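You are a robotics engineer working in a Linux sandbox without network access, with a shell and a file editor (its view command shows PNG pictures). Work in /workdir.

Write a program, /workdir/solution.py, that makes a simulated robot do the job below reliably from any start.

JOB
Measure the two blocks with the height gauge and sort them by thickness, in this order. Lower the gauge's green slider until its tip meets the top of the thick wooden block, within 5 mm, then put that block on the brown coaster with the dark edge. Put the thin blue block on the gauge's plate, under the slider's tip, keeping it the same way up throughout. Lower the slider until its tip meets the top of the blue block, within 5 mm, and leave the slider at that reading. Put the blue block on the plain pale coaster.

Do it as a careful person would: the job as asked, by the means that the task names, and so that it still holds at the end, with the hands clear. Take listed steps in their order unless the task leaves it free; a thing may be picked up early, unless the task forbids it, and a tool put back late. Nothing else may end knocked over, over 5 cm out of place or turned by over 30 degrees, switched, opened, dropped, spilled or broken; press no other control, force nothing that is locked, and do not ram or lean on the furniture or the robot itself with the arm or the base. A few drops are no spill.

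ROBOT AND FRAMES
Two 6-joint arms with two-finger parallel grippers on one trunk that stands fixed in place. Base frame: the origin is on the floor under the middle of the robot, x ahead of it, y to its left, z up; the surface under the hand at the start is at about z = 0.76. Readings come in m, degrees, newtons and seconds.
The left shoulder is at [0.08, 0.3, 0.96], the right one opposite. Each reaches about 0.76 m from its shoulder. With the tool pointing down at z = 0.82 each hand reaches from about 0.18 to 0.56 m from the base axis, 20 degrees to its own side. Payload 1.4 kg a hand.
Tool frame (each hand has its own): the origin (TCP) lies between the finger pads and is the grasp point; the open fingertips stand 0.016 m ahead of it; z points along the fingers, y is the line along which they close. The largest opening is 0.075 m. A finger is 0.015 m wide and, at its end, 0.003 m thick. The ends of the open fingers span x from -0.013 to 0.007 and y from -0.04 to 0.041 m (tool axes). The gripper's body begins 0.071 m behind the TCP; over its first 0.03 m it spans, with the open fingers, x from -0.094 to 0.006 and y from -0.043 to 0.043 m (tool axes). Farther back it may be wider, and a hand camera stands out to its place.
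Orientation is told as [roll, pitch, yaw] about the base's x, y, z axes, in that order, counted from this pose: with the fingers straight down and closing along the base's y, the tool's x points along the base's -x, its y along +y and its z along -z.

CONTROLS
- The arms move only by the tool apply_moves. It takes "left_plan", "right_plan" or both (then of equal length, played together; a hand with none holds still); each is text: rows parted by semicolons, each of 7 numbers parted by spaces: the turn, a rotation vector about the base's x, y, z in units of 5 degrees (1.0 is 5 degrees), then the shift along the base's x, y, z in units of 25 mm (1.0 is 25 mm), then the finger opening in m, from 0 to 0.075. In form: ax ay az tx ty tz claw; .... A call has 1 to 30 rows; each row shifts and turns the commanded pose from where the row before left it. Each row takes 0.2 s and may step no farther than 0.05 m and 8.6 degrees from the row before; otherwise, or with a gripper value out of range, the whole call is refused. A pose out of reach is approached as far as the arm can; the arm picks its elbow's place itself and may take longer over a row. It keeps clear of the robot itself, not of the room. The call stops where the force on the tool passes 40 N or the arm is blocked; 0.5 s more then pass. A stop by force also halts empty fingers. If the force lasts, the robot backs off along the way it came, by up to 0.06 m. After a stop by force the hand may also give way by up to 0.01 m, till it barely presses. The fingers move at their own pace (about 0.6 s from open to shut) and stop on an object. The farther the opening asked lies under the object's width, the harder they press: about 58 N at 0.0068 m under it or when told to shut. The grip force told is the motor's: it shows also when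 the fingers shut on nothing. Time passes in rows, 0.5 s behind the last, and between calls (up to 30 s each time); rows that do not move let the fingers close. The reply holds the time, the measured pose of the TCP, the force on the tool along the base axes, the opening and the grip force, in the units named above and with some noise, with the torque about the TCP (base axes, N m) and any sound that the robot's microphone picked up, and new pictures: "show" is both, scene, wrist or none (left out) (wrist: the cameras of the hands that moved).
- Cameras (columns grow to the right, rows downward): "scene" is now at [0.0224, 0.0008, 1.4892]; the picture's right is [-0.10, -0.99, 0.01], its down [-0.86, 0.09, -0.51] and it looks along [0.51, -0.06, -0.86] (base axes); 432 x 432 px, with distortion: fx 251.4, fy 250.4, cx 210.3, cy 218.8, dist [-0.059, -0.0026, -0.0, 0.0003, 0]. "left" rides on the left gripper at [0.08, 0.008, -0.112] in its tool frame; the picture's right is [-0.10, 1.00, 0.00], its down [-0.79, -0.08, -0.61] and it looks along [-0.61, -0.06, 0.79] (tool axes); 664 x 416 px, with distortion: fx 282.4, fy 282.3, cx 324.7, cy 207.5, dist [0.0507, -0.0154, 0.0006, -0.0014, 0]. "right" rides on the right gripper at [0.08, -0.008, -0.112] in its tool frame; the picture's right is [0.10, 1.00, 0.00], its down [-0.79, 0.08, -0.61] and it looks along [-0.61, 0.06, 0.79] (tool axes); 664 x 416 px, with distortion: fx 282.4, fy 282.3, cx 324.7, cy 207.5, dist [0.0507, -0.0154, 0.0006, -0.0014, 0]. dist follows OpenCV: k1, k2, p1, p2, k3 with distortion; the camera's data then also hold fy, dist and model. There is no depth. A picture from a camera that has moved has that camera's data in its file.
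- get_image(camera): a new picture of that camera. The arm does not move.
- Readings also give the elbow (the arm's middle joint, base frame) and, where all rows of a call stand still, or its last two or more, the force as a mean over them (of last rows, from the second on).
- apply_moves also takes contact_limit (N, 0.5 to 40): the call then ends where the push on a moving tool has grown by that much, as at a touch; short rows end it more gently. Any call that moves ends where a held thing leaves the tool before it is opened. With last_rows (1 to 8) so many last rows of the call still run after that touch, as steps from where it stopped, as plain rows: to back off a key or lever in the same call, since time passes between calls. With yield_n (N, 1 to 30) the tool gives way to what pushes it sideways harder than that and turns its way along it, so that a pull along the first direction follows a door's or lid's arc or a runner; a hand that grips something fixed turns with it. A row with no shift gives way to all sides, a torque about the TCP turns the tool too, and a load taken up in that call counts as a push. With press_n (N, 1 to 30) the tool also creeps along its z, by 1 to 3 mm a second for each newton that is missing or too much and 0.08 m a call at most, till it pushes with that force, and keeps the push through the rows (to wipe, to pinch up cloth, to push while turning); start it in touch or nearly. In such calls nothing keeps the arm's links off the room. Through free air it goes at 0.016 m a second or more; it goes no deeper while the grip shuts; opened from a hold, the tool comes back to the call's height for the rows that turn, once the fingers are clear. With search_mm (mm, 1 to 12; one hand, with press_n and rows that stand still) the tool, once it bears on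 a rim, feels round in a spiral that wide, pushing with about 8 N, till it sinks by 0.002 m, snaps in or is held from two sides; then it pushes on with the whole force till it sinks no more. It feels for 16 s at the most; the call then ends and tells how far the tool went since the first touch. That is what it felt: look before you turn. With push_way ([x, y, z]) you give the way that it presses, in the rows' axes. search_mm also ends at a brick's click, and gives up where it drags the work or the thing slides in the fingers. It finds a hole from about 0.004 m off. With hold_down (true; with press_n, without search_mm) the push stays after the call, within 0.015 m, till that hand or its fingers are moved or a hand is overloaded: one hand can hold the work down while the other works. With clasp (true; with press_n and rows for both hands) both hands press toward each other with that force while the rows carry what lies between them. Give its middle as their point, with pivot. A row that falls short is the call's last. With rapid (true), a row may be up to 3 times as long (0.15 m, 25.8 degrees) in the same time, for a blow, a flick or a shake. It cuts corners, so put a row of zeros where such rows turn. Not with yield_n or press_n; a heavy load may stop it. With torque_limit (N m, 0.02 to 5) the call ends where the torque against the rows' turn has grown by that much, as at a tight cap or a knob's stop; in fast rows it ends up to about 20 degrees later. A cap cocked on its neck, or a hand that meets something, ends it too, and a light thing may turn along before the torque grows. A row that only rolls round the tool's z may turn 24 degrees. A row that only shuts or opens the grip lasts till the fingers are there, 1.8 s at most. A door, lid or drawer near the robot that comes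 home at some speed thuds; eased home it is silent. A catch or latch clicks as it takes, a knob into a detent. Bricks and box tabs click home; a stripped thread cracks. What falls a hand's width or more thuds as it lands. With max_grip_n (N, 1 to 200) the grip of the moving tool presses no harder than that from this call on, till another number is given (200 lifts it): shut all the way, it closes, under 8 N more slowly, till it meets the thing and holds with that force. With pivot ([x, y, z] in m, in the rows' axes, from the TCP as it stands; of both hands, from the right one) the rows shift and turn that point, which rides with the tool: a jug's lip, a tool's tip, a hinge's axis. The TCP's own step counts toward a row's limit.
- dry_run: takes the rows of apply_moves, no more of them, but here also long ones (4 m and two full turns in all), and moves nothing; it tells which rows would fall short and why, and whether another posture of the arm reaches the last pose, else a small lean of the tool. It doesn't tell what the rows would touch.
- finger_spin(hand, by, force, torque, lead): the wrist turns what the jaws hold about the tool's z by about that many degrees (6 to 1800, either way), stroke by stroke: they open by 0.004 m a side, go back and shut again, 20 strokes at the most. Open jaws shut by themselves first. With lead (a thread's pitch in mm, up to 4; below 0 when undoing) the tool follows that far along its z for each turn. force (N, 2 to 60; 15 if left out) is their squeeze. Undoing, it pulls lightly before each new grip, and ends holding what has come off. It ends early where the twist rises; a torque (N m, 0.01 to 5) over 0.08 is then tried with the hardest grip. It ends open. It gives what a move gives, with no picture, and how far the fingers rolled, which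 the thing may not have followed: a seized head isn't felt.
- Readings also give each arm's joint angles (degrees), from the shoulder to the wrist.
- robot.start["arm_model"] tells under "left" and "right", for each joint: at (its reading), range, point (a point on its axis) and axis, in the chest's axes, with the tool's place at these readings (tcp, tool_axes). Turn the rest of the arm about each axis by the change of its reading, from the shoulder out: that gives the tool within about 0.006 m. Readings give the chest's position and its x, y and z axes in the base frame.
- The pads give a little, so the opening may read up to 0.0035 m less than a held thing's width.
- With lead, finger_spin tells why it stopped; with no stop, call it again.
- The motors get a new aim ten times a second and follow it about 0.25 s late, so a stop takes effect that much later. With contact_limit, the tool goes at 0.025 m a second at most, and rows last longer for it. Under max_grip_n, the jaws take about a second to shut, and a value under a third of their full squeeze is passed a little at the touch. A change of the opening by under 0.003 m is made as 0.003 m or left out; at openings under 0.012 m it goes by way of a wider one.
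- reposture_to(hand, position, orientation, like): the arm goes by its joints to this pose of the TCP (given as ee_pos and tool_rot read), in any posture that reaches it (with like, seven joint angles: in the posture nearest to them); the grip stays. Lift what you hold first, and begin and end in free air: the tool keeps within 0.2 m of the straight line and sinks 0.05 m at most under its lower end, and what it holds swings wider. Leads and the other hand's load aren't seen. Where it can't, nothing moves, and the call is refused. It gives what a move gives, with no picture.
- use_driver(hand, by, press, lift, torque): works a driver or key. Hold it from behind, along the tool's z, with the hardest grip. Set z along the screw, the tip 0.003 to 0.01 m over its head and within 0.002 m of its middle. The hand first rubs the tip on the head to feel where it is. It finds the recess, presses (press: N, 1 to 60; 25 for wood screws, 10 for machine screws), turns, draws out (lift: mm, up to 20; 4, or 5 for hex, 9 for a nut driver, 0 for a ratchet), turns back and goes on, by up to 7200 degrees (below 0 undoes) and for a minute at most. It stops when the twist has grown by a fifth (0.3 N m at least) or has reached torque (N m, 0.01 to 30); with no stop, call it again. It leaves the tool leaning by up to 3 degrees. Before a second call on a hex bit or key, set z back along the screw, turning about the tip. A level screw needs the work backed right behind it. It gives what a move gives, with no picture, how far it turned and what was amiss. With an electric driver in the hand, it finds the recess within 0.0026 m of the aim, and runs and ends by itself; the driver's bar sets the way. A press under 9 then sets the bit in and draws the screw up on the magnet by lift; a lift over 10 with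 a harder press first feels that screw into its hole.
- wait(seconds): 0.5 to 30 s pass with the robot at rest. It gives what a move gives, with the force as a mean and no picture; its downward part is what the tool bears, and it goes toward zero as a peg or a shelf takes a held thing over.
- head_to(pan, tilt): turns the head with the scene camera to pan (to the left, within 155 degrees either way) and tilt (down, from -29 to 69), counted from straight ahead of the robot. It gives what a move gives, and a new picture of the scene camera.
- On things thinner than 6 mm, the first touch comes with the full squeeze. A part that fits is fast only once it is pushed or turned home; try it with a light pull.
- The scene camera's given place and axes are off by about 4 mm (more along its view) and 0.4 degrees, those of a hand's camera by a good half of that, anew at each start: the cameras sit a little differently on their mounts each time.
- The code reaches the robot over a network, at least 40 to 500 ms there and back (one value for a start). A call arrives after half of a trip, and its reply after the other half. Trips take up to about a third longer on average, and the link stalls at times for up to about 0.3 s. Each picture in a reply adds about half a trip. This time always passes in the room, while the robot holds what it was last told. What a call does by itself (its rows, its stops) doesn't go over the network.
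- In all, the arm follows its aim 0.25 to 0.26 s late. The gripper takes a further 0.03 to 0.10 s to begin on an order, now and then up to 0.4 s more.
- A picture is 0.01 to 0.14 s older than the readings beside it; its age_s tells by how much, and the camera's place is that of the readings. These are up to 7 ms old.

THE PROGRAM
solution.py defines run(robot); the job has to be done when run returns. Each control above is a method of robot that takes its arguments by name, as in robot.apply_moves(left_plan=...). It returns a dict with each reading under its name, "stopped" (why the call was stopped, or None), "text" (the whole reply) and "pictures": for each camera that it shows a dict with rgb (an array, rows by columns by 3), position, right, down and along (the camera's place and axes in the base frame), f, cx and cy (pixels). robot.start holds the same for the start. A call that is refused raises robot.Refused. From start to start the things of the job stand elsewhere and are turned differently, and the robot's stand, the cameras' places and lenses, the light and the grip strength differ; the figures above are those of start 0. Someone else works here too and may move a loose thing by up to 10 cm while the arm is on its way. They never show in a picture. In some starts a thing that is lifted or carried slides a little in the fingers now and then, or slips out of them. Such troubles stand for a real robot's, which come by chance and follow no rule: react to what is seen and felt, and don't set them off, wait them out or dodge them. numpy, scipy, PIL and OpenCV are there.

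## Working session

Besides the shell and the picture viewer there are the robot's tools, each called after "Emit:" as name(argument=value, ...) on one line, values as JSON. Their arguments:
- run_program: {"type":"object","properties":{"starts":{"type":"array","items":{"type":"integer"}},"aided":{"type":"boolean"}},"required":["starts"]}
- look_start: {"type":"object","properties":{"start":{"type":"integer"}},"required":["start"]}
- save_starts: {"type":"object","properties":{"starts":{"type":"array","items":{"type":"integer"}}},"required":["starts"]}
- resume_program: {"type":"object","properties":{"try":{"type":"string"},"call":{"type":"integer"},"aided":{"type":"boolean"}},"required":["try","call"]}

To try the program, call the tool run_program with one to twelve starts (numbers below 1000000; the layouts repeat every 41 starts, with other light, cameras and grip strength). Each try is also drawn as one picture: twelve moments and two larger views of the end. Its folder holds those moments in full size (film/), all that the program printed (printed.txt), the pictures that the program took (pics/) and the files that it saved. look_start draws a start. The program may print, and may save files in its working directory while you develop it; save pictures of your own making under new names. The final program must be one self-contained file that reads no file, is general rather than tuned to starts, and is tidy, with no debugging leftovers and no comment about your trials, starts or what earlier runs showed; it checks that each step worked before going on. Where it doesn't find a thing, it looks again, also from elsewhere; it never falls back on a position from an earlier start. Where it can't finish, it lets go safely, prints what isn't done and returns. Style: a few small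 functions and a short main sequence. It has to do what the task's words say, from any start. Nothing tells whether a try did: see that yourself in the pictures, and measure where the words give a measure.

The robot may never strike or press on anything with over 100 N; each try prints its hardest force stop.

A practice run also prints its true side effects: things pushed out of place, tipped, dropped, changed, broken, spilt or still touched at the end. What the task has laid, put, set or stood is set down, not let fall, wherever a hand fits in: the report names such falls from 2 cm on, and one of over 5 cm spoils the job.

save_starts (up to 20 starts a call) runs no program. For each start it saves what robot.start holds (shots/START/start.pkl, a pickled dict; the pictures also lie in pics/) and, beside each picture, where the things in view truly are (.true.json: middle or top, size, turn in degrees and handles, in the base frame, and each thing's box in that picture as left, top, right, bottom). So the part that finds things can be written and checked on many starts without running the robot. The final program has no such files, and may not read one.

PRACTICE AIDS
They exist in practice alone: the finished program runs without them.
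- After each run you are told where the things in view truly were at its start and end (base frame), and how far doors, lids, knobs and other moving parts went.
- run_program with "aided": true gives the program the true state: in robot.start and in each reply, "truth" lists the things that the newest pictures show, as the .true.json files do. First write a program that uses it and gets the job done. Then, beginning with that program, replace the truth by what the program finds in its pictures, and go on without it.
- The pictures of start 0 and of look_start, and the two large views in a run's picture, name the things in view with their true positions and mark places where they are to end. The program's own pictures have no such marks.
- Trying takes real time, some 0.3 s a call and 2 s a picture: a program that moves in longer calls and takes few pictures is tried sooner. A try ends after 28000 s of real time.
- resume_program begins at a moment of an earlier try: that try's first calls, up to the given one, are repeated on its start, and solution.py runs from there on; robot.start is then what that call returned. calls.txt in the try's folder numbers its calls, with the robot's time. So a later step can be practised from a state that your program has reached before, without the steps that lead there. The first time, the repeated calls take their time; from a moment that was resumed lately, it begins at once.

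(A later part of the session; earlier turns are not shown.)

```bash
cd /workdir && cat src/c_plan.py
```

```text
# ---------------------------------------------------------------- planning

SIDES = {"left": 1, "right": -1}
DOWN = np.diag([-1.0, 1, -1, 1])
OPENING = {"wood": 0.075, "blue": 0.068, "slider": 0.045}
HOVER = {"wood": 0.022, "blue": 0.014}
STAND_OFF, BLOCKED = 0.065, 100
# Along a finger: z, its least x and its thickness.
FINGER = np.array([(-0.068, -0.09, 0.026), (-0.05, -0.09, 0.024), (-0.036, -0.054, 0.018), (-0.022, -0.039, 0.013),
                   (-0.008, -0.025, 0.009), (0.005, -0.013, 0.005), (0.016, -0.003, 0.003)])


def pointing(azimuth, tilt):
    """The fingers lean from straight down toward the azimuth and close along a level line."""
    return turn("z", azimuth) @ turn("y", -np.asarray(tilt, float)) @ DOWN


def finger_points(opening, side):
    stations = [(z, np.interp(z, FINGER[:, 0], FINGER[:, 1]), np.interp(z, FINGER[:, 0], FINGER[:, 2]))
                for z in (0.016, 0.01, 0.004, -0.003, -0.01, -0.018, -0.027, -0.036, -0.043, -0.05, -0.062)]
    return np.array([(x, side * (opening / 2 + y), z) for z, least, thickness in stations
                     for x in np.linspace(least, 0.008, 2 + int((0.008 - least) / 0.016)) for y in (0, thickness)])


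def hand_balls(opening):
    """Rows (x, y, z, radius) that cover the gripper and its camera; a margin grows toward the wrist."""
    balls = [(*point, 0) for side in (-1, 1) for point in finger_points(opening, side)]
    balls += [(x, y, -0.077, 0.007) for x in np.linspace(-0.087, 0, 7) for y in np.linspace(-0.038, 0.038, 7)]
    balls += [(-0.045, 0, z, 0.03) for z in (-0.11, -0.135, -0.16)] + [(-0.083, 0, -0.095, 0.014)]
    balls += [(x, 0, -0.12, 0.011) for x in (0, 0.017, 0.034, 0.051)] + [(0.073, y, -0.122, 0.015) for y in (-0.008, 0.008)]
    balls = np.array(balls)
    balls[:, 3] += 0.03 * np.maximum(norm(balls[:, :3], axis=1) - 0.04, 0)
    return balls


def base_of(side):
    return shift(0.06, 0.3 * SIDES[side])


def posture(side, tools):
    """For tool poses: the degrees that each joint has left to its limit, and points along the arm."""
    wrist = (tools @ shift(-0.0445, 0, -0.1655))[:, :3, 3]
    shoulder = base_of(side)[:3, 3] + [0, 0, 0.96]
    outward = (wrist - shoulder) * [1, 1, 0]
    outward /= norm(outward, axis=1, keepdims=True)
    across, up = np.cross([0, 0, 1], outward), np.array([0, 0, 1.0])
    dot = lambda a, b: (a * b).sum(-1)
    direction = lambda angle: outward * np.sin(angle)[:, None] + up * np.cos(angle)[:, None]
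    x, y, z = (tools[:, :3, k] for k in range(3))
    last = np.arctan2(-dot(z, outward), -z[:, 2]) + np.pi
    span = wrist - 0.0743 * direction(last) - shoulder - 0.02 * outward
    length = norm(span, axis=1)
    bend = np.arccos(np.clip((length ** 2 - 0.264 ** 2 - 0.252 ** 2) / (2 * 0.264 * 0.252), -1, 1))
    upper = np.arctan2(dot(span, outward), span[:, 2]) - np.arctan2(0.252 * np.sin(bend), 0.264 + 0.252 * np.cos(bend))
    pivot = direction(last - np.pi / 2)
    slack = np.degrees([np.radians(140) - np.abs(np.arctan2(outward[:, 1], outward[:, 0])), upper + np.radians(85),
                        bend - np.radians(25) - 5 * np.maximum(length - 0.516, 0), np.radians(158) - bend,
                        np.radians(85) - np.abs(last - upper - bend + np.radians(-13.8)),
                        np.radians(75) - np.abs(np.arcsin(dot(z, across).clip(-1, 1))),
                        np.radians(112) - np.abs(np.arctan2(dot(y, pivot), -dot(x, pivot)))])
    elbow = shoulder + 0.02 * outward + 0.264 * direction(upper)
    knuckle = wrist - 0.0743 * direction(last)
    return slack, np.stack([wrist + 0.05 * pivot, wrist, knuckle, (knuckle + elbow) / 2, elbow], 1)


def crowding(points, radii, world, room):
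    """A cost for each set of balls that grows as they come near anything; BLOCKED or more at a touch."""
    cost = np.zeros(len(points))
    for name, pose in world.items():
        local = transform(np.float32(inv(pose)), np.float32(points))
        for part in SHAPES[name]:
            gaps = part.distance(local) - radii
            for gap in (gaps[:, group].min(1, initial=1) for group in (radii == 0, radii > 0)):
                cost += np.exp(-gap.clip(-0.005) / room) + BLOCKED * (gap < -0.001) * (1 - 50 * gap)
    return cost


def strain(side, tools, opening, world, load=np.zeros((0, 3)), room=0.005):
    """The cost of each tool pose: near a joint's limit, or near things with the hand, the arm or the load."""
    flat = tools.reshape(-1, 4, 4)
    slack, links = posture(side, flat)
    cost = (np.exp(-slack.clip(0) / 12) + BLOCKED * (slack < 0) * (1 - slack / 10)).sum(0)
    balls = np.vstack([hand_balls(opening), np.c_[load, np.zeros(len(load))]])
    reached = np.flatnonzero(cost < BLOCKED)
    for rows in np.split(reached, range(200, len(reached), 200)):
        points = np.concatenate([transform(flat[rows], balls[:, :3]), links[rows, :4]], 1)
        cost[rows] += crowding(points, np.float32(np.r_[balls[:, 3], [0.042] * 4]), world, room)
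    return cost.reshape(tools.shape[:-2])


def access(side, tools, opening, world):
    """The cost of coming to each tool pose along the fingers."""
    cost = strain(side, tools, opening, world)
    for back in STAND_OFF * np.array([0.2, 0.45, 0.7, 1]):
        free = cost < BLOCKED
        cost[free] = np.maximum(cost[free], strain(side, tools[free] @ shift(z=-back), opening, world))
    return cost


def grips(name):
    """Tool poses in a block's frame for a grip from its -x end, and the cost of each for being off its middle."""
    if name == "wood":
        tilt, ahead = grid([-15, 0, 15, 30, 45, 60, 70], [-0.032, -0.023, 0, 0.025])
        return shift(ahead, 0, HEIGHT[name] - 0.022) @ pointing(0, tilt), 0.3 * (ahead / 0.03) ** 2
    tilt, ahead = grid([-15, 0, 15, 30, 40, 48, 56, 63], [-0.013, -0.007, 0, 0.008])
    tips = transform(pointing(0, tilt), np.array([(x, 0, 0.016) for x in (-0.003, 0.008)]))
    return (shift(ahead - tips[:, :, 0].mean(1), 0, 0.004 - tips[:, :, 2].min(1)) @ pointing(0, tilt),
            0.3 * (ahead / 0.013) ** 2)


def slider_grips():
    """Tool poses in the slider's frame across its knob and, at a cost, across its steel arm."""
    about, lean, roll, out = grid(range(-30, 91, 15), range(-15, 76, 15), [0, 180], [0.038, 0.045])
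    knob = shift(0.095, -out, 0.0255) @ turn("y", -about) @ pointing(90, lean) @ turn("z", roll)
    tilt, roll, along = grid(range(0, 76, 15), [0, 180], [0.03, 0.05])
    steel = shift(along, 0, 0.025) @ pointing(0, tilt) @ turn("z", roll)
    return np.concatenate([knob, steel]), np.repeat([0, 4], [len(knob), len(steel)])


def way_out(world, name, poses):
    """Shifts that free a block: out from under the tip where that is close over it, then up."""
    tips = (inv(poses) @ world["slider"])[..., :3, 3] - [0, 0, 0.03]
    covered = np.any(SHAPES[name][0].distance(tips * [1, 1, 0] + [0, 0, 0.008]) < 0.02) and np.min(tips[..., 2]) < HEIGHT[name]
    out = covered * max(0.055 + np.mean((inv(world["gauge"]) @ poses)[..., 0, 3]), 0) * -world["gauge"][:3, 0]
    return [shift(*out)] * bool(covered) + [shift(*out) @ shift(z=HOVER[name])]


def block_points(name):
    return EDGES[name][::2, :3]


def handling(side, world, name, poses, tools):
    """The cost of taking a block from, or setting it at, each of the poses with each of the grips."""
    others, way, points = without(world, name), way_out(world, name, poses), block_points(name)
    cost = access(side, poses[:, None] @ tools, OPENING[name], others)
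    for step in way:
        free = cost < BLOCKED
        cost[free] += 0.5 * strain(side, (step @ poses[:, None] @ tools)[free], WIDTH[name], others)
    return cost + crowding(transform(way[-1] @ poses, points), np.zeros(len(points)), others, 0.005)[:, None]


def swing(side, a, b):
    """The turn of the hand against its arm between two sets of poses, in degrees."""
    against = lambda poses: heading(poses) - np.degrees(np.arctan2(*(poses - base_of(side))[:, 1::-1, 3].T))
    return np.abs((against(b) - against(a)[:, None] + 180) % 360 - 180)


def turned(pose, step=15):
    return pose @ turn("z", np.arange(0, 360, step))


def lay_bys(world, name):
    """Free places on the plate and on the bench where a block can stand for a new grip."""
    places = transform(world["gauge"], np.array([(-0.048, 0, 0), (-0.04, -0.052, 0), (-0.04, -0.15, 0), (0.07, -0.16, 0),
                                                 (-0.04, -0.25, 0), (0.07, -0.27, 0), (0, -0.36, 0)]))
    poses = resting(world, name, places[:, 0], places[:, 1], np.full(len(places), heading(world["gauge"])))
    lying = [other for other in (*RADIUS, *WIDTH) if other not in (name, "slider")]
    return [pose for pose in poses if all(apart(pose, world[other]) > 0.085 for other in lying)]


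def plan_carry(world, name, goal):
    """The arm and the grip for moving a block, and its pose at a lay-by if it needs a new grip on the way."""
    tools, looseness = grips(name)

    def costs(poses):
        return poses, {side: handling(side, world, name, poses, tools) for side in SIDES}

    def hop(start, end):
        swings = [swing(side, start[0], end[0])[..., None] for side in SIDES]
        return np.array([start[1][side][:, None] + end[1][side] + looseness + (turn / 150) ** 2 + BLOCKED * (turn > 135)
                         for side, turn in zip(SIDES, swings)])

    here, there = costs(turned(world[name], SYMMETRY[name])), costs(turned(goal))
    plans = [(hop(here, there), None)]
    if plans[0][0].min() > 3.5:
        for pose in lay_bys(world, name):
            between = costs(turned(pose))
            onward = hop(between, there).min((0, 2, 3)).reshape(-1, SYMMETRY[name] // 15).min(0)
            plans.append((hop(here, between) + np.resize(onward, 24)[:, None] - 1, between[0]))
    cost, stops = min(plans, key=lambda plan: plan[0].min())
    if cost.min() >= BLOCKED:
        raise Trouble(f"no way found to move the {name} block")
    side, end, stop, grip = np.unravel_index(cost.argmin(), cost.shape)
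    return list(SIDES)[side], inv(world[name]) @ here[0][end] @ tools[grip], None if stops is None else stops[stop], cost.min()


def plan_slide(world, travel):
    """The arm and the grip for moving the slider up by the travel."""
    tools, penalty = slider_grips()
    stages = [dict(world, slider=shift(z=travel * share) @ world["slider"]) for share in (0, 0.5, 1)]
    cost = np.array([sum(access(side, stage["slider"] @ tools, OPENING["slider"], stage) for stage in stages)
                     for side in SIDES]) + penalty
    if cost.min() >= BLOCKED:
        raise Trouble("no way found to the slider")
    side, grip = np.unravel_index(cost.argmin(), cost.shape)
    return list(SIDES)[side], tools[grip], cost.min() / 3


def sweep(side, start, end, shares):
    """Poses between two tool poses, going round the arm's base."""
    ends = inv(base_of(side)) @ np.array([start, end])
    angles = np.degrees(np.arctan2(ends[:, 1, 3], ends[:, 0, 3]))
    first, last = turn("z", -angles) @ ends
    between = nudged(first, shares[:, None] * difference(first, last))
    return base_of(side) @ turn("z", angles[0] + shares * (angles[1] - angles[0])) @ between


def plan_route(side, start, end, opening, world, load=np.zeros((0, 3))):
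    """Poses from start to end, bent away from whatever is near; a load is kept low."""
    def paths(bends, count):
        shares = np.linspace(0, 1, count)
        waves = np.sin(np.pi * np.outer(shares, [1, 2, 3]))
        return shift(*np.moveaxis(waves @ bends.reshape(-1, 3, 3), -1, 0)) @ sweep(side, start, end, shares)

    def cost(bends, _):
        poses = paths(bends, 22)
        rise = (poses[..., 2, 3] - max(start[2, 3], end[2, 3])).clip(0).max(1)
        return (strain(side, poses, opening, world, load, 0.012).mean(1)
                + 2 * norm(bends * np.repeat([1, 2, 3], 3), axis=1) + 20 * rise * (len(load) > 0))

    size = min(0.06, 0.3 * norm(difference(start, end)[:3]))
    for spread in (size, 2 * size):
        bends = anneal(cost, np.zeros(9), spread * np.repeat([1, 0.4, 0.2], 3), 30, 5)
        poses = paths(bends, 60)[0]
        if strain(side, poses[4:-4], opening, world, load).max() < BLOCKED:
            return poses
    raise Trouble("no free route found")


def parking(side):
    return shift(0.2, 0.5 * SIDES[side], 1.02) @ pointing(55 * SIDES[side], 30)


def plan_view(side, world, point):
    """A roomy tool pose from which the hand's camera sees what is round the point."""
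    azimuth, tilt, back = grid(range(0, 360, 15), [15, 30, 45], [0.16, 0.2])
    tools = shift(*point) @ pointing(azimuth, tilt) @ shift(z=-back)
    return tools[(strain(side, tools, 0.075, world, room=0.03) + np.abs(tilt - 35) / 60 + 3 * back).argmin()]
```

```bash
cd /workdir && cat src/d_arm.py src/e_job.py src/z_dev.py
```

```text
# ---------------------------------------------------------------- moving

SLOW, BRISK = 0.007, 0.025


class Arm:
    """One arm. Its true tool pose is the reading times an error that the hand's camera measures."""

    def __init__(self, robot, side):
        self.robot, self.side = robot, side
        self.error, self.checked_at, self.opening = np.eye(4), None, 0.075
        self.note(robot.start)
        self.aim = self.reading

    @property
    def pose(self):
        return self.reading @ self.error

    def doubt(self):
        """How far the error may be from what was last measured; it changes with the posture."""
        change = 1 if self.checked_at is None else min(norm(difference(self.checked_at, self.reading)), 0.7)
        return np.repeat([0.003 + 0.005 * change, 0.012 + 0.035 * change], 3)

    def note(self, reply):
        angles = Rotation.from_euler("xyz", reply[self.side + "_tool_rot"], degrees=True)
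        self.reading = shift(*reply[self.side + "_ee_pos"]) @ spin(angles.as_rotvec()) @ DOWN
        self.width = reply[self.side + "_gripper_width"]

    def send(self, steps, **options):
        for first in range(0, len(steps), 30):
            rows = [[*np.degrees(step[3:]) / 5, *step[:3] / 0.025, self.opening] for step in steps[first:first + 30]]
            plan = ";".join(" ".join(f"{value:.4f}" for value in row) for row in rows)
            reply = self.robot.apply_moves(**{self.side + "_plan": plan}, **options)
            self.note(reply)
            if reply["stopped"]:
                self.aim = self.reading
                raise Trouble(reply["stopped"])
            for step in steps[first:first + 30]:
                self.aim = nudged(self.aim, step)
        return reply

    def shift_by(self, step, pace=SLOW):
        count = int(max(norm(step[:3]) / pace, norm(step[3:]) / 0.06)) + 1
        self.send(np.tile(step / count, (count, 1)))

    def follow(self, poses, pace):
        """Move along dense poses; the aim keeps its lead over the hand, which bears the load."""
        poses = np.concatenate([[self.reading], poses[1:] @ inv(self.error)])
        steps = difference(poses[:-1], poses[1:])
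        rows = np.cumsum(np.maximum(norm(steps[:, :3], axis=1) / pace, norm(steps[:, 3:], axis=1) / 0.08))
        poses = poses[[0, *np.flatnonzero(np.diff(rows.astype(int))) + 1, -1]]
        self.send(difference(poses[:-1], poses[1:]))

    def go(self, target, within=0.0015, tries=5):
        """Move straight to a pose, and correct until the soft arm is there."""
        for _ in range(tries):
            step = difference(self.reading, target @ inv(self.error))
            if norm(step[:3]) < within and norm(step[3:]) < 8 * within:
                return
            self.shift_by(step)
        if norm(difference(self.pose, target)[:3]) > within + 0.006:
            raise Trouble(f"the {self.side} hand is held up")

    def travel(self, target, world, load=np.zeros((0, 3))):
        poses = plan_route(self.side, self.pose, target, self.width, world, load)
        self.follow(poses, 2 * SLOW if len(load) else BRISK)

    def relax(self):
        self.shift_by(difference(self.aim, self.reading))

    def press_down(self, lead, most):
        """Go straight down until the hand stays behind its aim by the lead; says whether that was in reach."""
        start, sunk, before = self.reading, 0.0, -1.0
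        while sunk < most and (sunk - before > 0.0012 or self.reading[2, 3] - self.aim[2, 3] < lead):
            self.shift_by(difference(self.reading, shift(z=-sunk - 0.005) @ start), 0.004)
            before, sunk = sunk, start[2, 3] - self.reading[2, 3]
        self.relax()
        return sunk < most

    def set_fingers(self, opening):
        self.opening = opening
        self.send(np.zeros((1, 6)))

    def view(self):
        view = View(self.send(np.zeros((1, 6)), show="wrist")["pictures"][self.side])
        body = np.transpose(grid([-0.094, 0.006], [-0.06, 0.06], [-0.062, -0.085]))
        for points in (body, finger_points(self.width, -1), finger_points(self.width, 1)):
            view.blank(transform(self.reading, points))
        view.pose = self.pose @ inv(self.reading) @ view.pose
        return view


# ---------------------------------------------------------------- the job

SEEN, GLIMPSED = 0.42, 0.3
# Where a block belongs on each support.
SPOTS = {"gauge": shift(-0.002, 0, PLATE), "brown": shift(z=HEIGHT["brown"]), "pale": shift(z=HEIGHT["pale"])}
FIXED, UPRIGHT = np.zeros(6), np.array([0, 0, 0.005, 0, 0, 0])
FLAT, FREE = np.array([0.004, 0.004, 0, 0, 0, 0.08]), np.repeat([0.004, 0.05], 3)


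class Cell:
    """The robot and what it knows of the things on the bench."""

    def __init__(self, robot):
        self.robot, self.head = robot, robot.start["head pan, tilt"]
        self.arms = {side: Arm(robot, side) for side in SIDES}
        self.world = {"robot": np.eye(4)}
        self.held = None

    # Looking

    def find(self, view, name, near, radius, enough=SEEN):
        """Note where the picture shows a thing, if it does."""
        trial = dict(self.world)
        trial[name] = search(view, self.world, name, near, radius)
        refine(view, trial, {name: FLAT})
        score = view.match(name, trial[name][None], trial)[0][0]
        if score > enough:
            self.world[name] = trial[name]
        return score > enough

    def find_gauge(self, view):
        world, before = self.world, self.world.get("gauge")
        if not self.find(view, "gauge", shift(0.4, 0, BENCH) if before is None else before, 0.7):
            return False
        world["bench"] = world["gauge"]
        sliders = world["gauge"] @ shift(z=np.arange(PLATE, PLATE + 0.112, 0.001))
        seen = sliders[view.match("slider", sliders, without(world, "slider"))[0].argmax()]
        known = seen if before is None else world["gauge"] @ inv(before) @ world["slider"]
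        world["slider"] = known if abs(known[2, 3] - seen[2, 3]) < 0.01 else seen
        return True

    def survey(self):
        """Find every thing with the head's camera: near where it was, then farther off and with the head turned."""
        missing, world = ["gauge", "wood", "blue", "brown", "pale"], self.world
        near = {"wood", *world}
        for pan, tilt in (0, 0), (0, 0), (-25, 0), (25, -10), (-50, -10), (50, -15):
            view = View(self.robot.head_to(pan=self.head[0] + pan, tilt=self.head[1] + tilt)["pictures"]["scene"])
            if "gauge" in missing and not self.find_gauge(view):
                continue
            missing = [name for name in missing if name != "gauge" and
                       not self.find(view, name, world.get(name, world["gauge"]), 0.13 if name in near else 0.6)]
            near = ()
            if not missing:
                return
        raise Trouble("not found: " + ", ".join(missing))

    def look(self, arm, *wanted):
        """Correct the arm's error and the places of the things from a picture of the hand's camera."""
        view, world, tool = arm.view(), self.world, arm.pose
        mount, spread = inv(view.pose) @ tool, arm.doubt()
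        carried = [self.held[0]] if self.held else []
        names = [name for name in without(world, "robot", "bench", *carried)]
        tool = inv(nudged(tool, align(view, world, names, tool, spread))) @ tool
        tool = arm.pose @ tool
        view.pose = tool @ inv(mount)
        enough = GLIMPSED if self.held else SEEN
        if self.held:
            world[self.held[0]] = tool @ inv(self.held[1])
        found = [self.find(view, name, world[name], 0.04, enough) for name in wanted if name not in ("gauge", "slider")]
        spreads = {name: FLAT * (1 if name in wanted else 0.4) for name in names}
        refine(view, world, dict(spreads, camera=spread, gauge=FIXED, slider=UPRIGHT), tool)
        arm.error, arm.checked_at = inv(arm.reading) @ view.pose @ mount, arm.reading
        if self.held:
            self.look_at_load(view, arm)
        return all(found) and all(view.match(name, world[name][None], world)[0][0] > enough for name in wanted)

    def look_at_load(self, view, arm):
        """See how the block lies in the fingers now."""
        world, (name, grip) = self.world, self.held
        world[name] = arm.pose @ inv(grip)
        world[name] = nudged(world[name], align(view, world, [name], world[name], FREE))
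        refine(view, world, {name: FREE / 2})
        self.held = name, inv(world[name]) @ arm.pose

    def inspect(self, arm, *wanted):
        """Look at the gauge from close by."""
        arm.travel(plan_view(arm.side, self.world, (self.world["gauge"] @ shift(0.03, 0, 0.08))[:3, 3]), self.world)
        if not self.look(arm, "gauge", *wanted):
            raise Trouble("the gauge does not look as expected")

    # Handling

    def take(self, arm, name, grip):
        """Shut the fingers on a thing, with the grip given in the thing's frame."""
        world = self.world
        arm.set_fingers(OPENING[name])
        for _ in range(3):
            expected = world[name] @ grip
            arm.travel(expected @ shift(z=-STAND_OFF), world)
            if not self.look(arm, name):
                raise Trouble(f"{name} is no longer where it was")
            target = world[name] @ grip
            if access(arm.side, target[None], OPENING[name], world)[0] >= BLOCKED:
                raise Trouble(f"no room to grip {name}")
            if norm(difference(arm.pose, target @ shift(z=-STAND_OFF))[:3]) < 0.02:
                break
        arm.go(target @ shift(z=-0.04), 0.003)
        arm.go(target @ shift(z=-0.008), 0.003)
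        arm.go(target, tries=3)
        arm.set_fingers(0)
        if not 0.4 * WIDTH[name] < arm.width < WIDTH[name] + 0.004:
            raise Trouble(f"the fingers missed {name}")

    def let_go(self, arm, opening):
        self.held = None
        arm.set_fingers(opening)
        arm.shift_by(difference(arm.pose, arm.pose @ shift(z=-STAND_OFF)))

    def lift(self, arm, name):
        start = arm.pose
        self.held = name, inv(self.world[name]) @ start
        for step in way_out(self.world, name, self.world[name]):
            arm.relax()
            arm.go(step @ start, 0.003, 7)

    def deliver(self, arm, support, places):
        """Set the held block down at the handiest of the places, which are given in the support's frame."""
        world, name = self.world, self.held[0]
        for attempt in range(4):
            grip, poses = self.held[1], world[support] @ places
            world[name] = arm.pose @ inv(grip)
            turns = swing(arm.side, world[name][None], poses)[0]
            cost = handling(arm.side, world, name, poses, grip[None])[:, 0] + BLOCKED * (turns > 135)
            cost += turns / 20 + 100 * apart(poses, world[name]) if attempt else (turns / 150) ** 2
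            if cost.min() >= BLOCKED:
                raise Trouble(f"no room to set {name} down")
            pose = poses[cost.argmin()]
            *inward, hover = [step @ pose @ grip for step in way_out(world, name, pose)]
            if attempt and apart(arm.pose, hover) < 0.02:
                break
            arm.travel(hover, without(world, name), transform(inv(grip), block_points(name)))
            arm.go(hover, 0.004)
            if not self.look(arm, *{support} - {"bench"}):
                raise Trouble(f"{support} is no longer where it was")
        arm.go(hover, 0.002)
        for target in inward:
            arm.go(target, 0.004)
        if not arm.press_down(0.005, 0.05):
            raise Trouble(f"nothing bears {name}")
        world[name] = pose
        self.let_go(arm, OPENING[name])

    def unload(self, arm):
        """Get rid of what the fingers hold: at a lay-by, or else where it is."""
        if self.held and arm.width > 0.01:
            try:
                places = np.concatenate([turned(pose) for pose in lay_bys(self.world, self.held[0])])
                return self.deliver(arm, "bench", inv(self.world["bench"]) @ places)
            except Trouble:
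                arm.press_down(0.005, 0.1)
        self.let_go(arm, 0.075)

    def move_slider(self, arm, grip, height):
        """Take the slider to a height; on its way down, until the tip meets something there."""
        self.take(arm, "slider", grip)
        travel, start = height - self.world["slider"][2, 3], arm.pose
        if travel > 0:
            arm.go(shift(z=travel) @ start, 0.006, 10)
            arm.relax()
        else:
            arm.shift_by(np.array([0, 0, travel, 0, 0, 0]), 0.005)
            arm.press_down(0.018, 0.025)
        self.world["slider"] = shift(z=arm.pose[2, 3] - start[2, 3]) @ self.world["slider"]
        self.let_go(arm, OPENING["slider"])

    def stand_aside(self):
        """Put down whatever is held, and park the arms where they hide nothing."""
        for arm in self.arms.values():
            if arm.opening == 0:
                self.unload(arm)
            if apart(arm.pose, parking(arm.side)) > 0.04:
                if "gauge" not in self.world:
                    arm.shift_by(np.array([0, 0, max(1.0 - arm.pose[2, 3], 0), 0, 0, 0]), BRISK)
                arm.travel(parking(arm.side), self.world)

    # Judging

    def spot(self, goal):
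        return self.world[goal] @ SPOTS[goal]

    def lies_on(self, name, goal, within=0.013):
        return apart(self.world[name], self.spot(goal)) < within

    def gap(self, name):
        """How far the tip is over the top of the block, were that on the plate."""
        return self.world["slider"][2, 3] - BENCH - PLATE - HEIGHT[name]


def keep_trying(cell, step, *arguments):
    """Survey the bench and work on a step until the step says that it is done."""
    for _ in range(8):
        try:
            cell.stand_aside()
            cell.survey()
            if step(cell, *arguments):
                return True
        except (Trouble, cell.robot.Refused) as trouble:
            print("trying again:", trouble)
    return False


def put(cell, name, goal):
    """One go at moving a block to its goal; true if it is there already."""
    if cell.lies_on(name, goal):
        return True
    if goal == "gauge" and cell.gap(name) < 0.006:
        height = BENCH + PLATE + 0.104
        side, grip, _ = plan_slide(cell.world, height - cell.world["slider"][2, 3])
        cell.inspect(cell.arms[side])
        cell.move_slider(cell.arms[side], grip, height)
        return False
    side, grip, lay_by, _ = plan_carry(cell.world, name, cell.spot(goal))
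    arm = cell.arms[side]
    if arm.checked_at is None:
        cell.inspect(arm)
    cell.take(arm, name, grip)
    cell.lift(arm, name)
    if lay_by is None:
        cell.deliver(arm, goal, turned(SPOTS[goal]))
    else:
        cell.deliver(arm, "bench", inv(cell.world["bench"]) @ lay_by[None])
    return False


def measure(cell, name):
    """One go at lowering the tip onto a block under it; true if the tip is then seen on the block."""
    if not put(cell, name, "gauge"):
        return False
    side, grip, _ = plan_slide(cell.world, -cell.gap(name))
    arm = cell.arms[side]
    cell.inspect(arm, "slider", name)
    if cell.lies_on(name, "gauge", 0.018):
        cell.move_slider(arm, grip, BENCH + PLATE + HEIGHT[name])
        cell.inspect(arm, "slider", name)
    return cell.lies_on(name, "gauge", 0.018) and abs(cell.gap(name)) < 0.003


def run(robot):
    cell = Cell(robot)
    steps = [("measure the wooden block", measure, "wood"),
             ("put the wooden block on the brown coaster", put, "wood", "brown"),
             ("measure the blue block", measure, "blue"),
             ("put the blue block on the pale coaster", put, "blue", "pale"),
             ("see that the wooden block is still on the brown coaster", put, "wood", "brown")]
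    while steps and keep_trying(cell, *steps[0][1:]):
        steps.pop(0)
    cell.stand_aside()
    print("not done: " + "; ".join(step[0] for step in steps) if steps else "done")


# ================= development logging (not part of the final program)
import pickle, time, traceback
np.set_printoptions(precision=1, suppress=True, linewidth=200)
_LOG, _T, _VIEWS = [], {}, []
import builtins
_F = open('detail.txt', 'w')
def print(*a):
    builtins.print(*a, file=_F, flush=True)
    if str(a[0]).startswith(('trying', 'done', 'not done', 'calls', 'Traceback')): builtins.print(*a)
_NAMES = {'wood block': 'wood', 'printed mounting block': 'blue', 'coaster': 'brown', 'birch coaster blank': 'pale'}
def _fresh(r):
    for x in r.get('truth') or []:
        if x['name'] in _NAMES:
            n = _NAMES[x['name']]; new = (*x['centre'][:2], x['foot_top_z'][0], x['yaw'], x['tilt'])
            if n in _T and np.linalg.norm(np.subtract(new[:3], _T[n][:3])) > .004 or n in _T and abs(new[4] - _T[n][4]) > 2: print('      TRUTH', n, _T[n], '->', new); _T[n] = new
            _T.setdefault(n, new)
        if x['name'] == 'gauge slider':
            if abs(_T.get('now', 0) - x['now']) > .0004: print('      TRUTH reading %.1f' % (110 - x['now'] * 1000)); _T['now'] = x['now']
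class _Proxy:
    def __init__(s, r): s._r = r; s.start = r.start; s.Refused = r.Refused; s.n = 0; s.t = 0; _fresh(r.start)
    def __getattr__(s, k):
        def f(**kw):
            r = getattr(s._r, k)(**kw); s.n += 1; s.t = r.get('t', s.t); _fresh(r); _LOG.append((k, kw, {a: b for a, b in r.items() if a not in ('pictures', 'text')}))
            if r.get('pictures'): _Proxy.pic = list(r['pictures'].values())[0]
            return r
        return f
def _wrap(cls, name, after):
    old = getattr(cls, name)
    def new(self, *a, **k):
        try: res = old(self, *a, **k)
        except Trouble as e: print('   [%d] %s TROUBLE %s' % (_P.n, name, e)); raise
        after(self, res, *a, **k); return res
    setattr(cls, name, new)
def _fmt(W): return ' '.join('%s(%.0f %.0f %.0f %.0f)' % (n[:2], *(W[n][:3, 3] * 1000), heading(W[n])) for n in ('gauge', 'wood', 'blue', 'brown', 'pale') if n in W) + (' rd %.1f' % ((W['slider'][2, 3] - .795) * 1000) if 'slider' in W else '')
_oldinit = View.__init__
def _vinit(self, p): _oldinit(self, p); View.last = self
View.__init__ = _vinit
def _scores(W):
    v = View.last; return ' '.join('%s %.2f/%.2f' % (n[:2], *[x[0] for x in v.match(n, W[n][None], W)]) for n in W if n in EDGES and n != 'robot')
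def _keep(tag, c, before=None): _VIEWS.append(dict(tag='%d %s' % (_P.n, tag), pic=_Proxy.pic, pose=View.last.pose, usable=np.packbits(View.last.usable), world=dict(c.world), before=before, truth=dict(_T)))
def _e(d): return '%s %s' % (d[:3] * 1000, np.degrees(d[3:]))
_oldlook = Cell.look
def _look(c, arm, *w):
    before = dict(world=dict(c.world), held=c.held, error=arm.error, checked_at=arm.checked_at, reading=arm.reading, width=arm.width, side=arm.side, wanted=w)
    res = _oldlook(c, arm, *w); _keep('look %s %s' % (arm.side, w), c, before)
    print('  [%d] look %s %s -> %s E %s | %s\n        %s' % (_P.n, arm.side, w, res, _e(difference(np.eye(4), arm.error)), _scores(c.world), _fmt(c.world)), ('grip change ' + _e(difference(inv(before['held'][1]), inv(c.held[1])))) if c.held else '')
    return res
Cell.look = _look
_wrap(Cell, 'survey', lambda c, r: (_keep('survey', c), print('[%d] t=%.0f survey %s | %s' % (_P.n, _P.t, _fmt(c.world), _scores(c.world)))))
_wrap(Cell, 'take', lambda c, r, arm, n, g: print('  [%d] took %s %s width %.1f off %s' % (_P.n, n, arm.side, arm.width * 1000, _e(difference(c.world[n] @ g, arm.pose)))))
_wrap(Cell, 'lift', lambda c, r, arm, n: print('  [%d] lifted width %.1f lead %s' % (_P.n, arm.width * 1000, _e(difference(arm.reading, arm.aim)))))
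_wrap(Cell, 'deliver', lambda c, r, arm, n, p: print('  [%d] delivered' % _P.n, _fmt(c.world)))
_wrap(Cell, 'move_slider', lambda c, r, arm, g, h: print('  [%d] slid' % _P.n, _fmt(c.world)))
_wrap(Arm, 'travel', lambda a, r, t, *k: print('    [%d] travel %s to %s off %s' % (_P.n, a.side, t[:3, 3] * 1000, _e(difference(t, a.pose)))))
_wrap(Arm, 'go', lambda a, r, t, *k, **kw: print('    [%d] go off %s' % (_P.n, _e(difference(t, a.pose)))))
_wrap(Arm, 'press_down', lambda a, r, l, m: print('    [%d] pressed %s at %s' % (_P.n, r, a.pose[:3, 3] * 1000)))
_pc, _ps, _run = plan_carry, plan_slide, run
def plan_carry(W, n, g):
    r = _pc(W, n, g); print('  plan carry', n, r[0], 'tilt %.0f' % np.degrees(np.arccos(-r[1][2, 2])), r[1][:3, 3] * 1000, None if r[2] is None else r[2][:3, 3] * 1000, *r[3:]); return r
def plan_slide(W, t):
    r = _ps(W, t); print('  plan slide', r[0], r[1][:3, 2], r[1][:3, 3] * 1000, *r[2:]); return r
def run(robot):
    global _P
    _P = _Proxy(robot); t = time.process_time()
    try: _run(_P)
    except Exception: traceback.print_exc(); print(traceback.format_exc())
    finally:
        print('calls', _P.n, 'sim time', _P.t, 'cpu %.0f' % (time.process_time() - t)); pickle.dump(dict(log=_LOG, views=_VIEWS), open('log.pkl', 'wb'))
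```

```bash
cd /workdir && ls; ls runs | tail -30; cat /tmp/em.py; cat dev/ed.py; cat dev/lead.py; cat dev/sv.py; cat dev/sf.py
```

```text
build.sh
core.py
dev
k0.py
m0.png
m1.png
m2.png
m3.png
pics
runs
shots
solution.py
src
start0
t1.py
t2.py
t3.py
t4.py
t5.py
t6.py
t7.py
t8.py
tab.py
z.png
003_start40
004_start6
005_start9
006_start6
007_start6
008_start6
008_start8
009_start0
009_start1
009_start2
009_start3
009_start4
009_start5
009_start7
009_start9
import sys; sys.path.insert(0,'/workdir/dev')
from sv import *
np.set_printoptions(precision=1,suppress=True,linewidth=180)
def axes(side,tool):
    _,links=posture(side,tool[None]); _,wrist,kn,_,el=links[0]; sh=base_of(side)[:3,3]+[0,0,.96]
    o=(wrist-sh)*[1,1,0]; o/=norm(o); ac=np.cross([0,0,1],o); pv=(links[0,0]-wrist)/.05
    P=[sh,sh+.02*o,el,kn,wrist,wrist]; A=[np.array([0,0,1.]),ac,ac,ac,pv,tool[:3,2]]
    return np.array([np.r_[np.cross(a,tool[:3,3]-p),a] for p,a in zip(P,A)]).T
def H(model,side,R):
    r=R[:3,:3]; Z=np.zeros((3,3)); I=np.eye(3)
    base=np.block([[I],[Z]]); tool=np.block([[r,Z],[Z,r]])
    if model==0: return tool*np.r_[[.012]*3,[.04]*3]
    if model==1: return np.hstack([base*.008,tool*np.r_[[.008]*3,[.04]*3]])
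    return np.hstack([base*.008,tool*np.r_[[.003]*3,[.005]*3],axes(side,R)*np.radians([1,1,1,1.5,1.5,1.5])])
tot={0:[],1:[],2:[]}
for run in sorted(glob.glob('/workdir/runs/00[89]*')):
    V=load(run.split('/')[-1])['views']
    for side in SIDES:
        S=[]
        for d in V:
            b=d['before']
            if not b or b['side']!=side or (b['held'] and b['held'][0]=='wood'): continue
            v=view_of(d); sc=v.match('gauge',d['world']['gauge'][None],d['world'])
            if sc[0][0]<.42: continue
            v0=View(d['pic']); tool=d['pose']@inv(v0.pose)@b['reading']
            if S and min(norm(difference(x[0],b['reading'])) for x in S)<.1: continue
            S.append((b['reading'],difference(b['reading'],tool)))
        if len(S)<2: continue
        o=''
        for m in range(3):
            N=np.diag(np.r_[[.002]*3,[.008]*3]**2); n=H(m,side,S[0][0]).shape[1]; x=np.zeros(n); P=np.eye(n); e=[]
            for R,z in S:
                h=H(m,side,R); y=z-h@x; e.append((norm(y[:3])*1000,np.degrees(norm(y[3:]))))
                if m==0: P=np.eye(n)
                K=P@h.T@inv(h@P@h.T+N); x=x+K@y; P=P-K@h@P
            tot[m]+=e[1:]; o+=' | '+' '.join('%.0f/%.1f'%q for q in e[m>0:])
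        print(run[14:],side[0],o)
for m in tot: print(m,np.sqrt(np.mean(np.square(tot[m]),0)),np.max(tot[m],0))
def sub(f,a,b):
    f='/workdir/src/'+f; s=open(f).read(); assert s.count(a)==1,(f,a,s.count(a)); open(f,'w').write(s.replace(a,b))
def between(f,a,b,new):
    f='/workdir/src/'+f; s=open(f).read(); i=s.index(a); j=s.index(b,i) if b else len(s); open(f,'w').write(s[:i]+new+s[j:])
A,B,C,D,J,Z='a_geometry.py','b_vision.py','c_plan.py','d_arm.py','e_job.py','z_dev.py'
import sys; sys.path.insert(0,'/workdir/dev')
from sv import *
np.set_printoptions(precision=1,suppress=True,linewidth=180)
L=load(sys.argv[1])['log']; a,b=int(sys.argv[2]),int(sys.argv[3])
def rd(r,s): return shift(*r[s+'_ee_pos'])@spin(Rotation.from_euler('xyz',r[s+'_tool_rot'],degrees=True).as_rotvec())@DOWN
s0=int(glob.glob(f'/workdir/runs/{sys.argv[1]}')[0].split('start')[1])
aim={}; last={}
for n,(k,kw,r) in enumerate(L,1):
    for s in SIDES:
        if s+'_plan' in kw:
            rows=np.array([[float(v) for v in x.split()] for x in kw[s+'_plan'].split(';')])
            if s not in aim: aim[s]=last.get(s)
            if aim[s] is None: 
                aim[s]=rd(r,s); continue
            for w in rows: aim[s]=nudged(aim[s],np.r_[w[3:6]*.025,np.radians(w[:3]*5)])
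            R=rd(r,s)
            if any('out of reach' in q for q in r): aim[s]=R
            d=difference(R,aim[s])
            if a<=n<=b: print(n,s[0],len(rows),'cmd',rows[:,3:6].sum(0)*25,'moved',(R-last[s])[:3,3]*1000,'lead',d[:3]*1000,np.degrees(d[3:]),'F',np.array(r[s+'_contact_force']),'w %.1f'%(r[s+'_gripper_width']*1000),r['stopped'] or '')
            if r['stopped']: aim[s]=R
    for s in SIDES:
        if s+'_ee_pos' in r: last[s]=rd(r,s)
import sys,pickle; sys.path.insert(0,'/workdir/dev')
exec(open('/workdir/core.py').read()); exec(open('/workdir/dev/ov.py').read())
from view import sheet
np.set_printoptions(precision=3,suppress=True,linewidth=180)
import glob
def load(run): return pickle.load(open(glob.glob(f'/workdir/runs/{run}/log.pkl' if 'start' in run else f'/workdir/runs/{run}*/log.pkl')[0],'rb'))
def view_of(d):
    v=View(d['pic']); v.pose=d['pose']; v.usable=np.unpackbits(d['usable'])[:v.usable.size].reshape(v.usable.shape); return v
if __name__=='__main__':
    V=load(sys.argv[1])['views']; sel=[int(a) for a in sys.argv[2:]]
    items=[]
    for d in V:
        if sel and int(d['tag'].split()[0]) not in sel: continue
        v=view_of(d); im=overlay(v,d['world'],3,(120,120,340,258)) if 'survey' in d['tag'] else overlay(v,d['world'])
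        items.append((d['tag'],im))
    print([t for t,_ in items]); sheet(items[:8],'/workdir/m0.png',2)
import sys; sys.path.insert(0,'/workdir/dev')
from sv import *
items=[]
for a in sys.argv[1:]:
    run,n=a.split(':'); d=[d for d in load(run)['views'] if d['tag'].split()[0]==n][0]; v=view_of(d)
    im=overlay(v,d['world'],3,(120,120,340,258)) if 'survey' in d['tag'] else overlay(v,d['world'],2)
    if 'survey' not in d['tag']: im=cv2.resize(cv2.dilate(np.uint8((im==(255,0,255)).all(2)),np.ones((2,2)))[...,None]*np.uint8([255,0,255])|im,(664,416),interpolation=cv2.INTER_AREA)
    items.append((a+' '+d['tag'],im))
sheet(items,'/workdir/m0.png',2)
```

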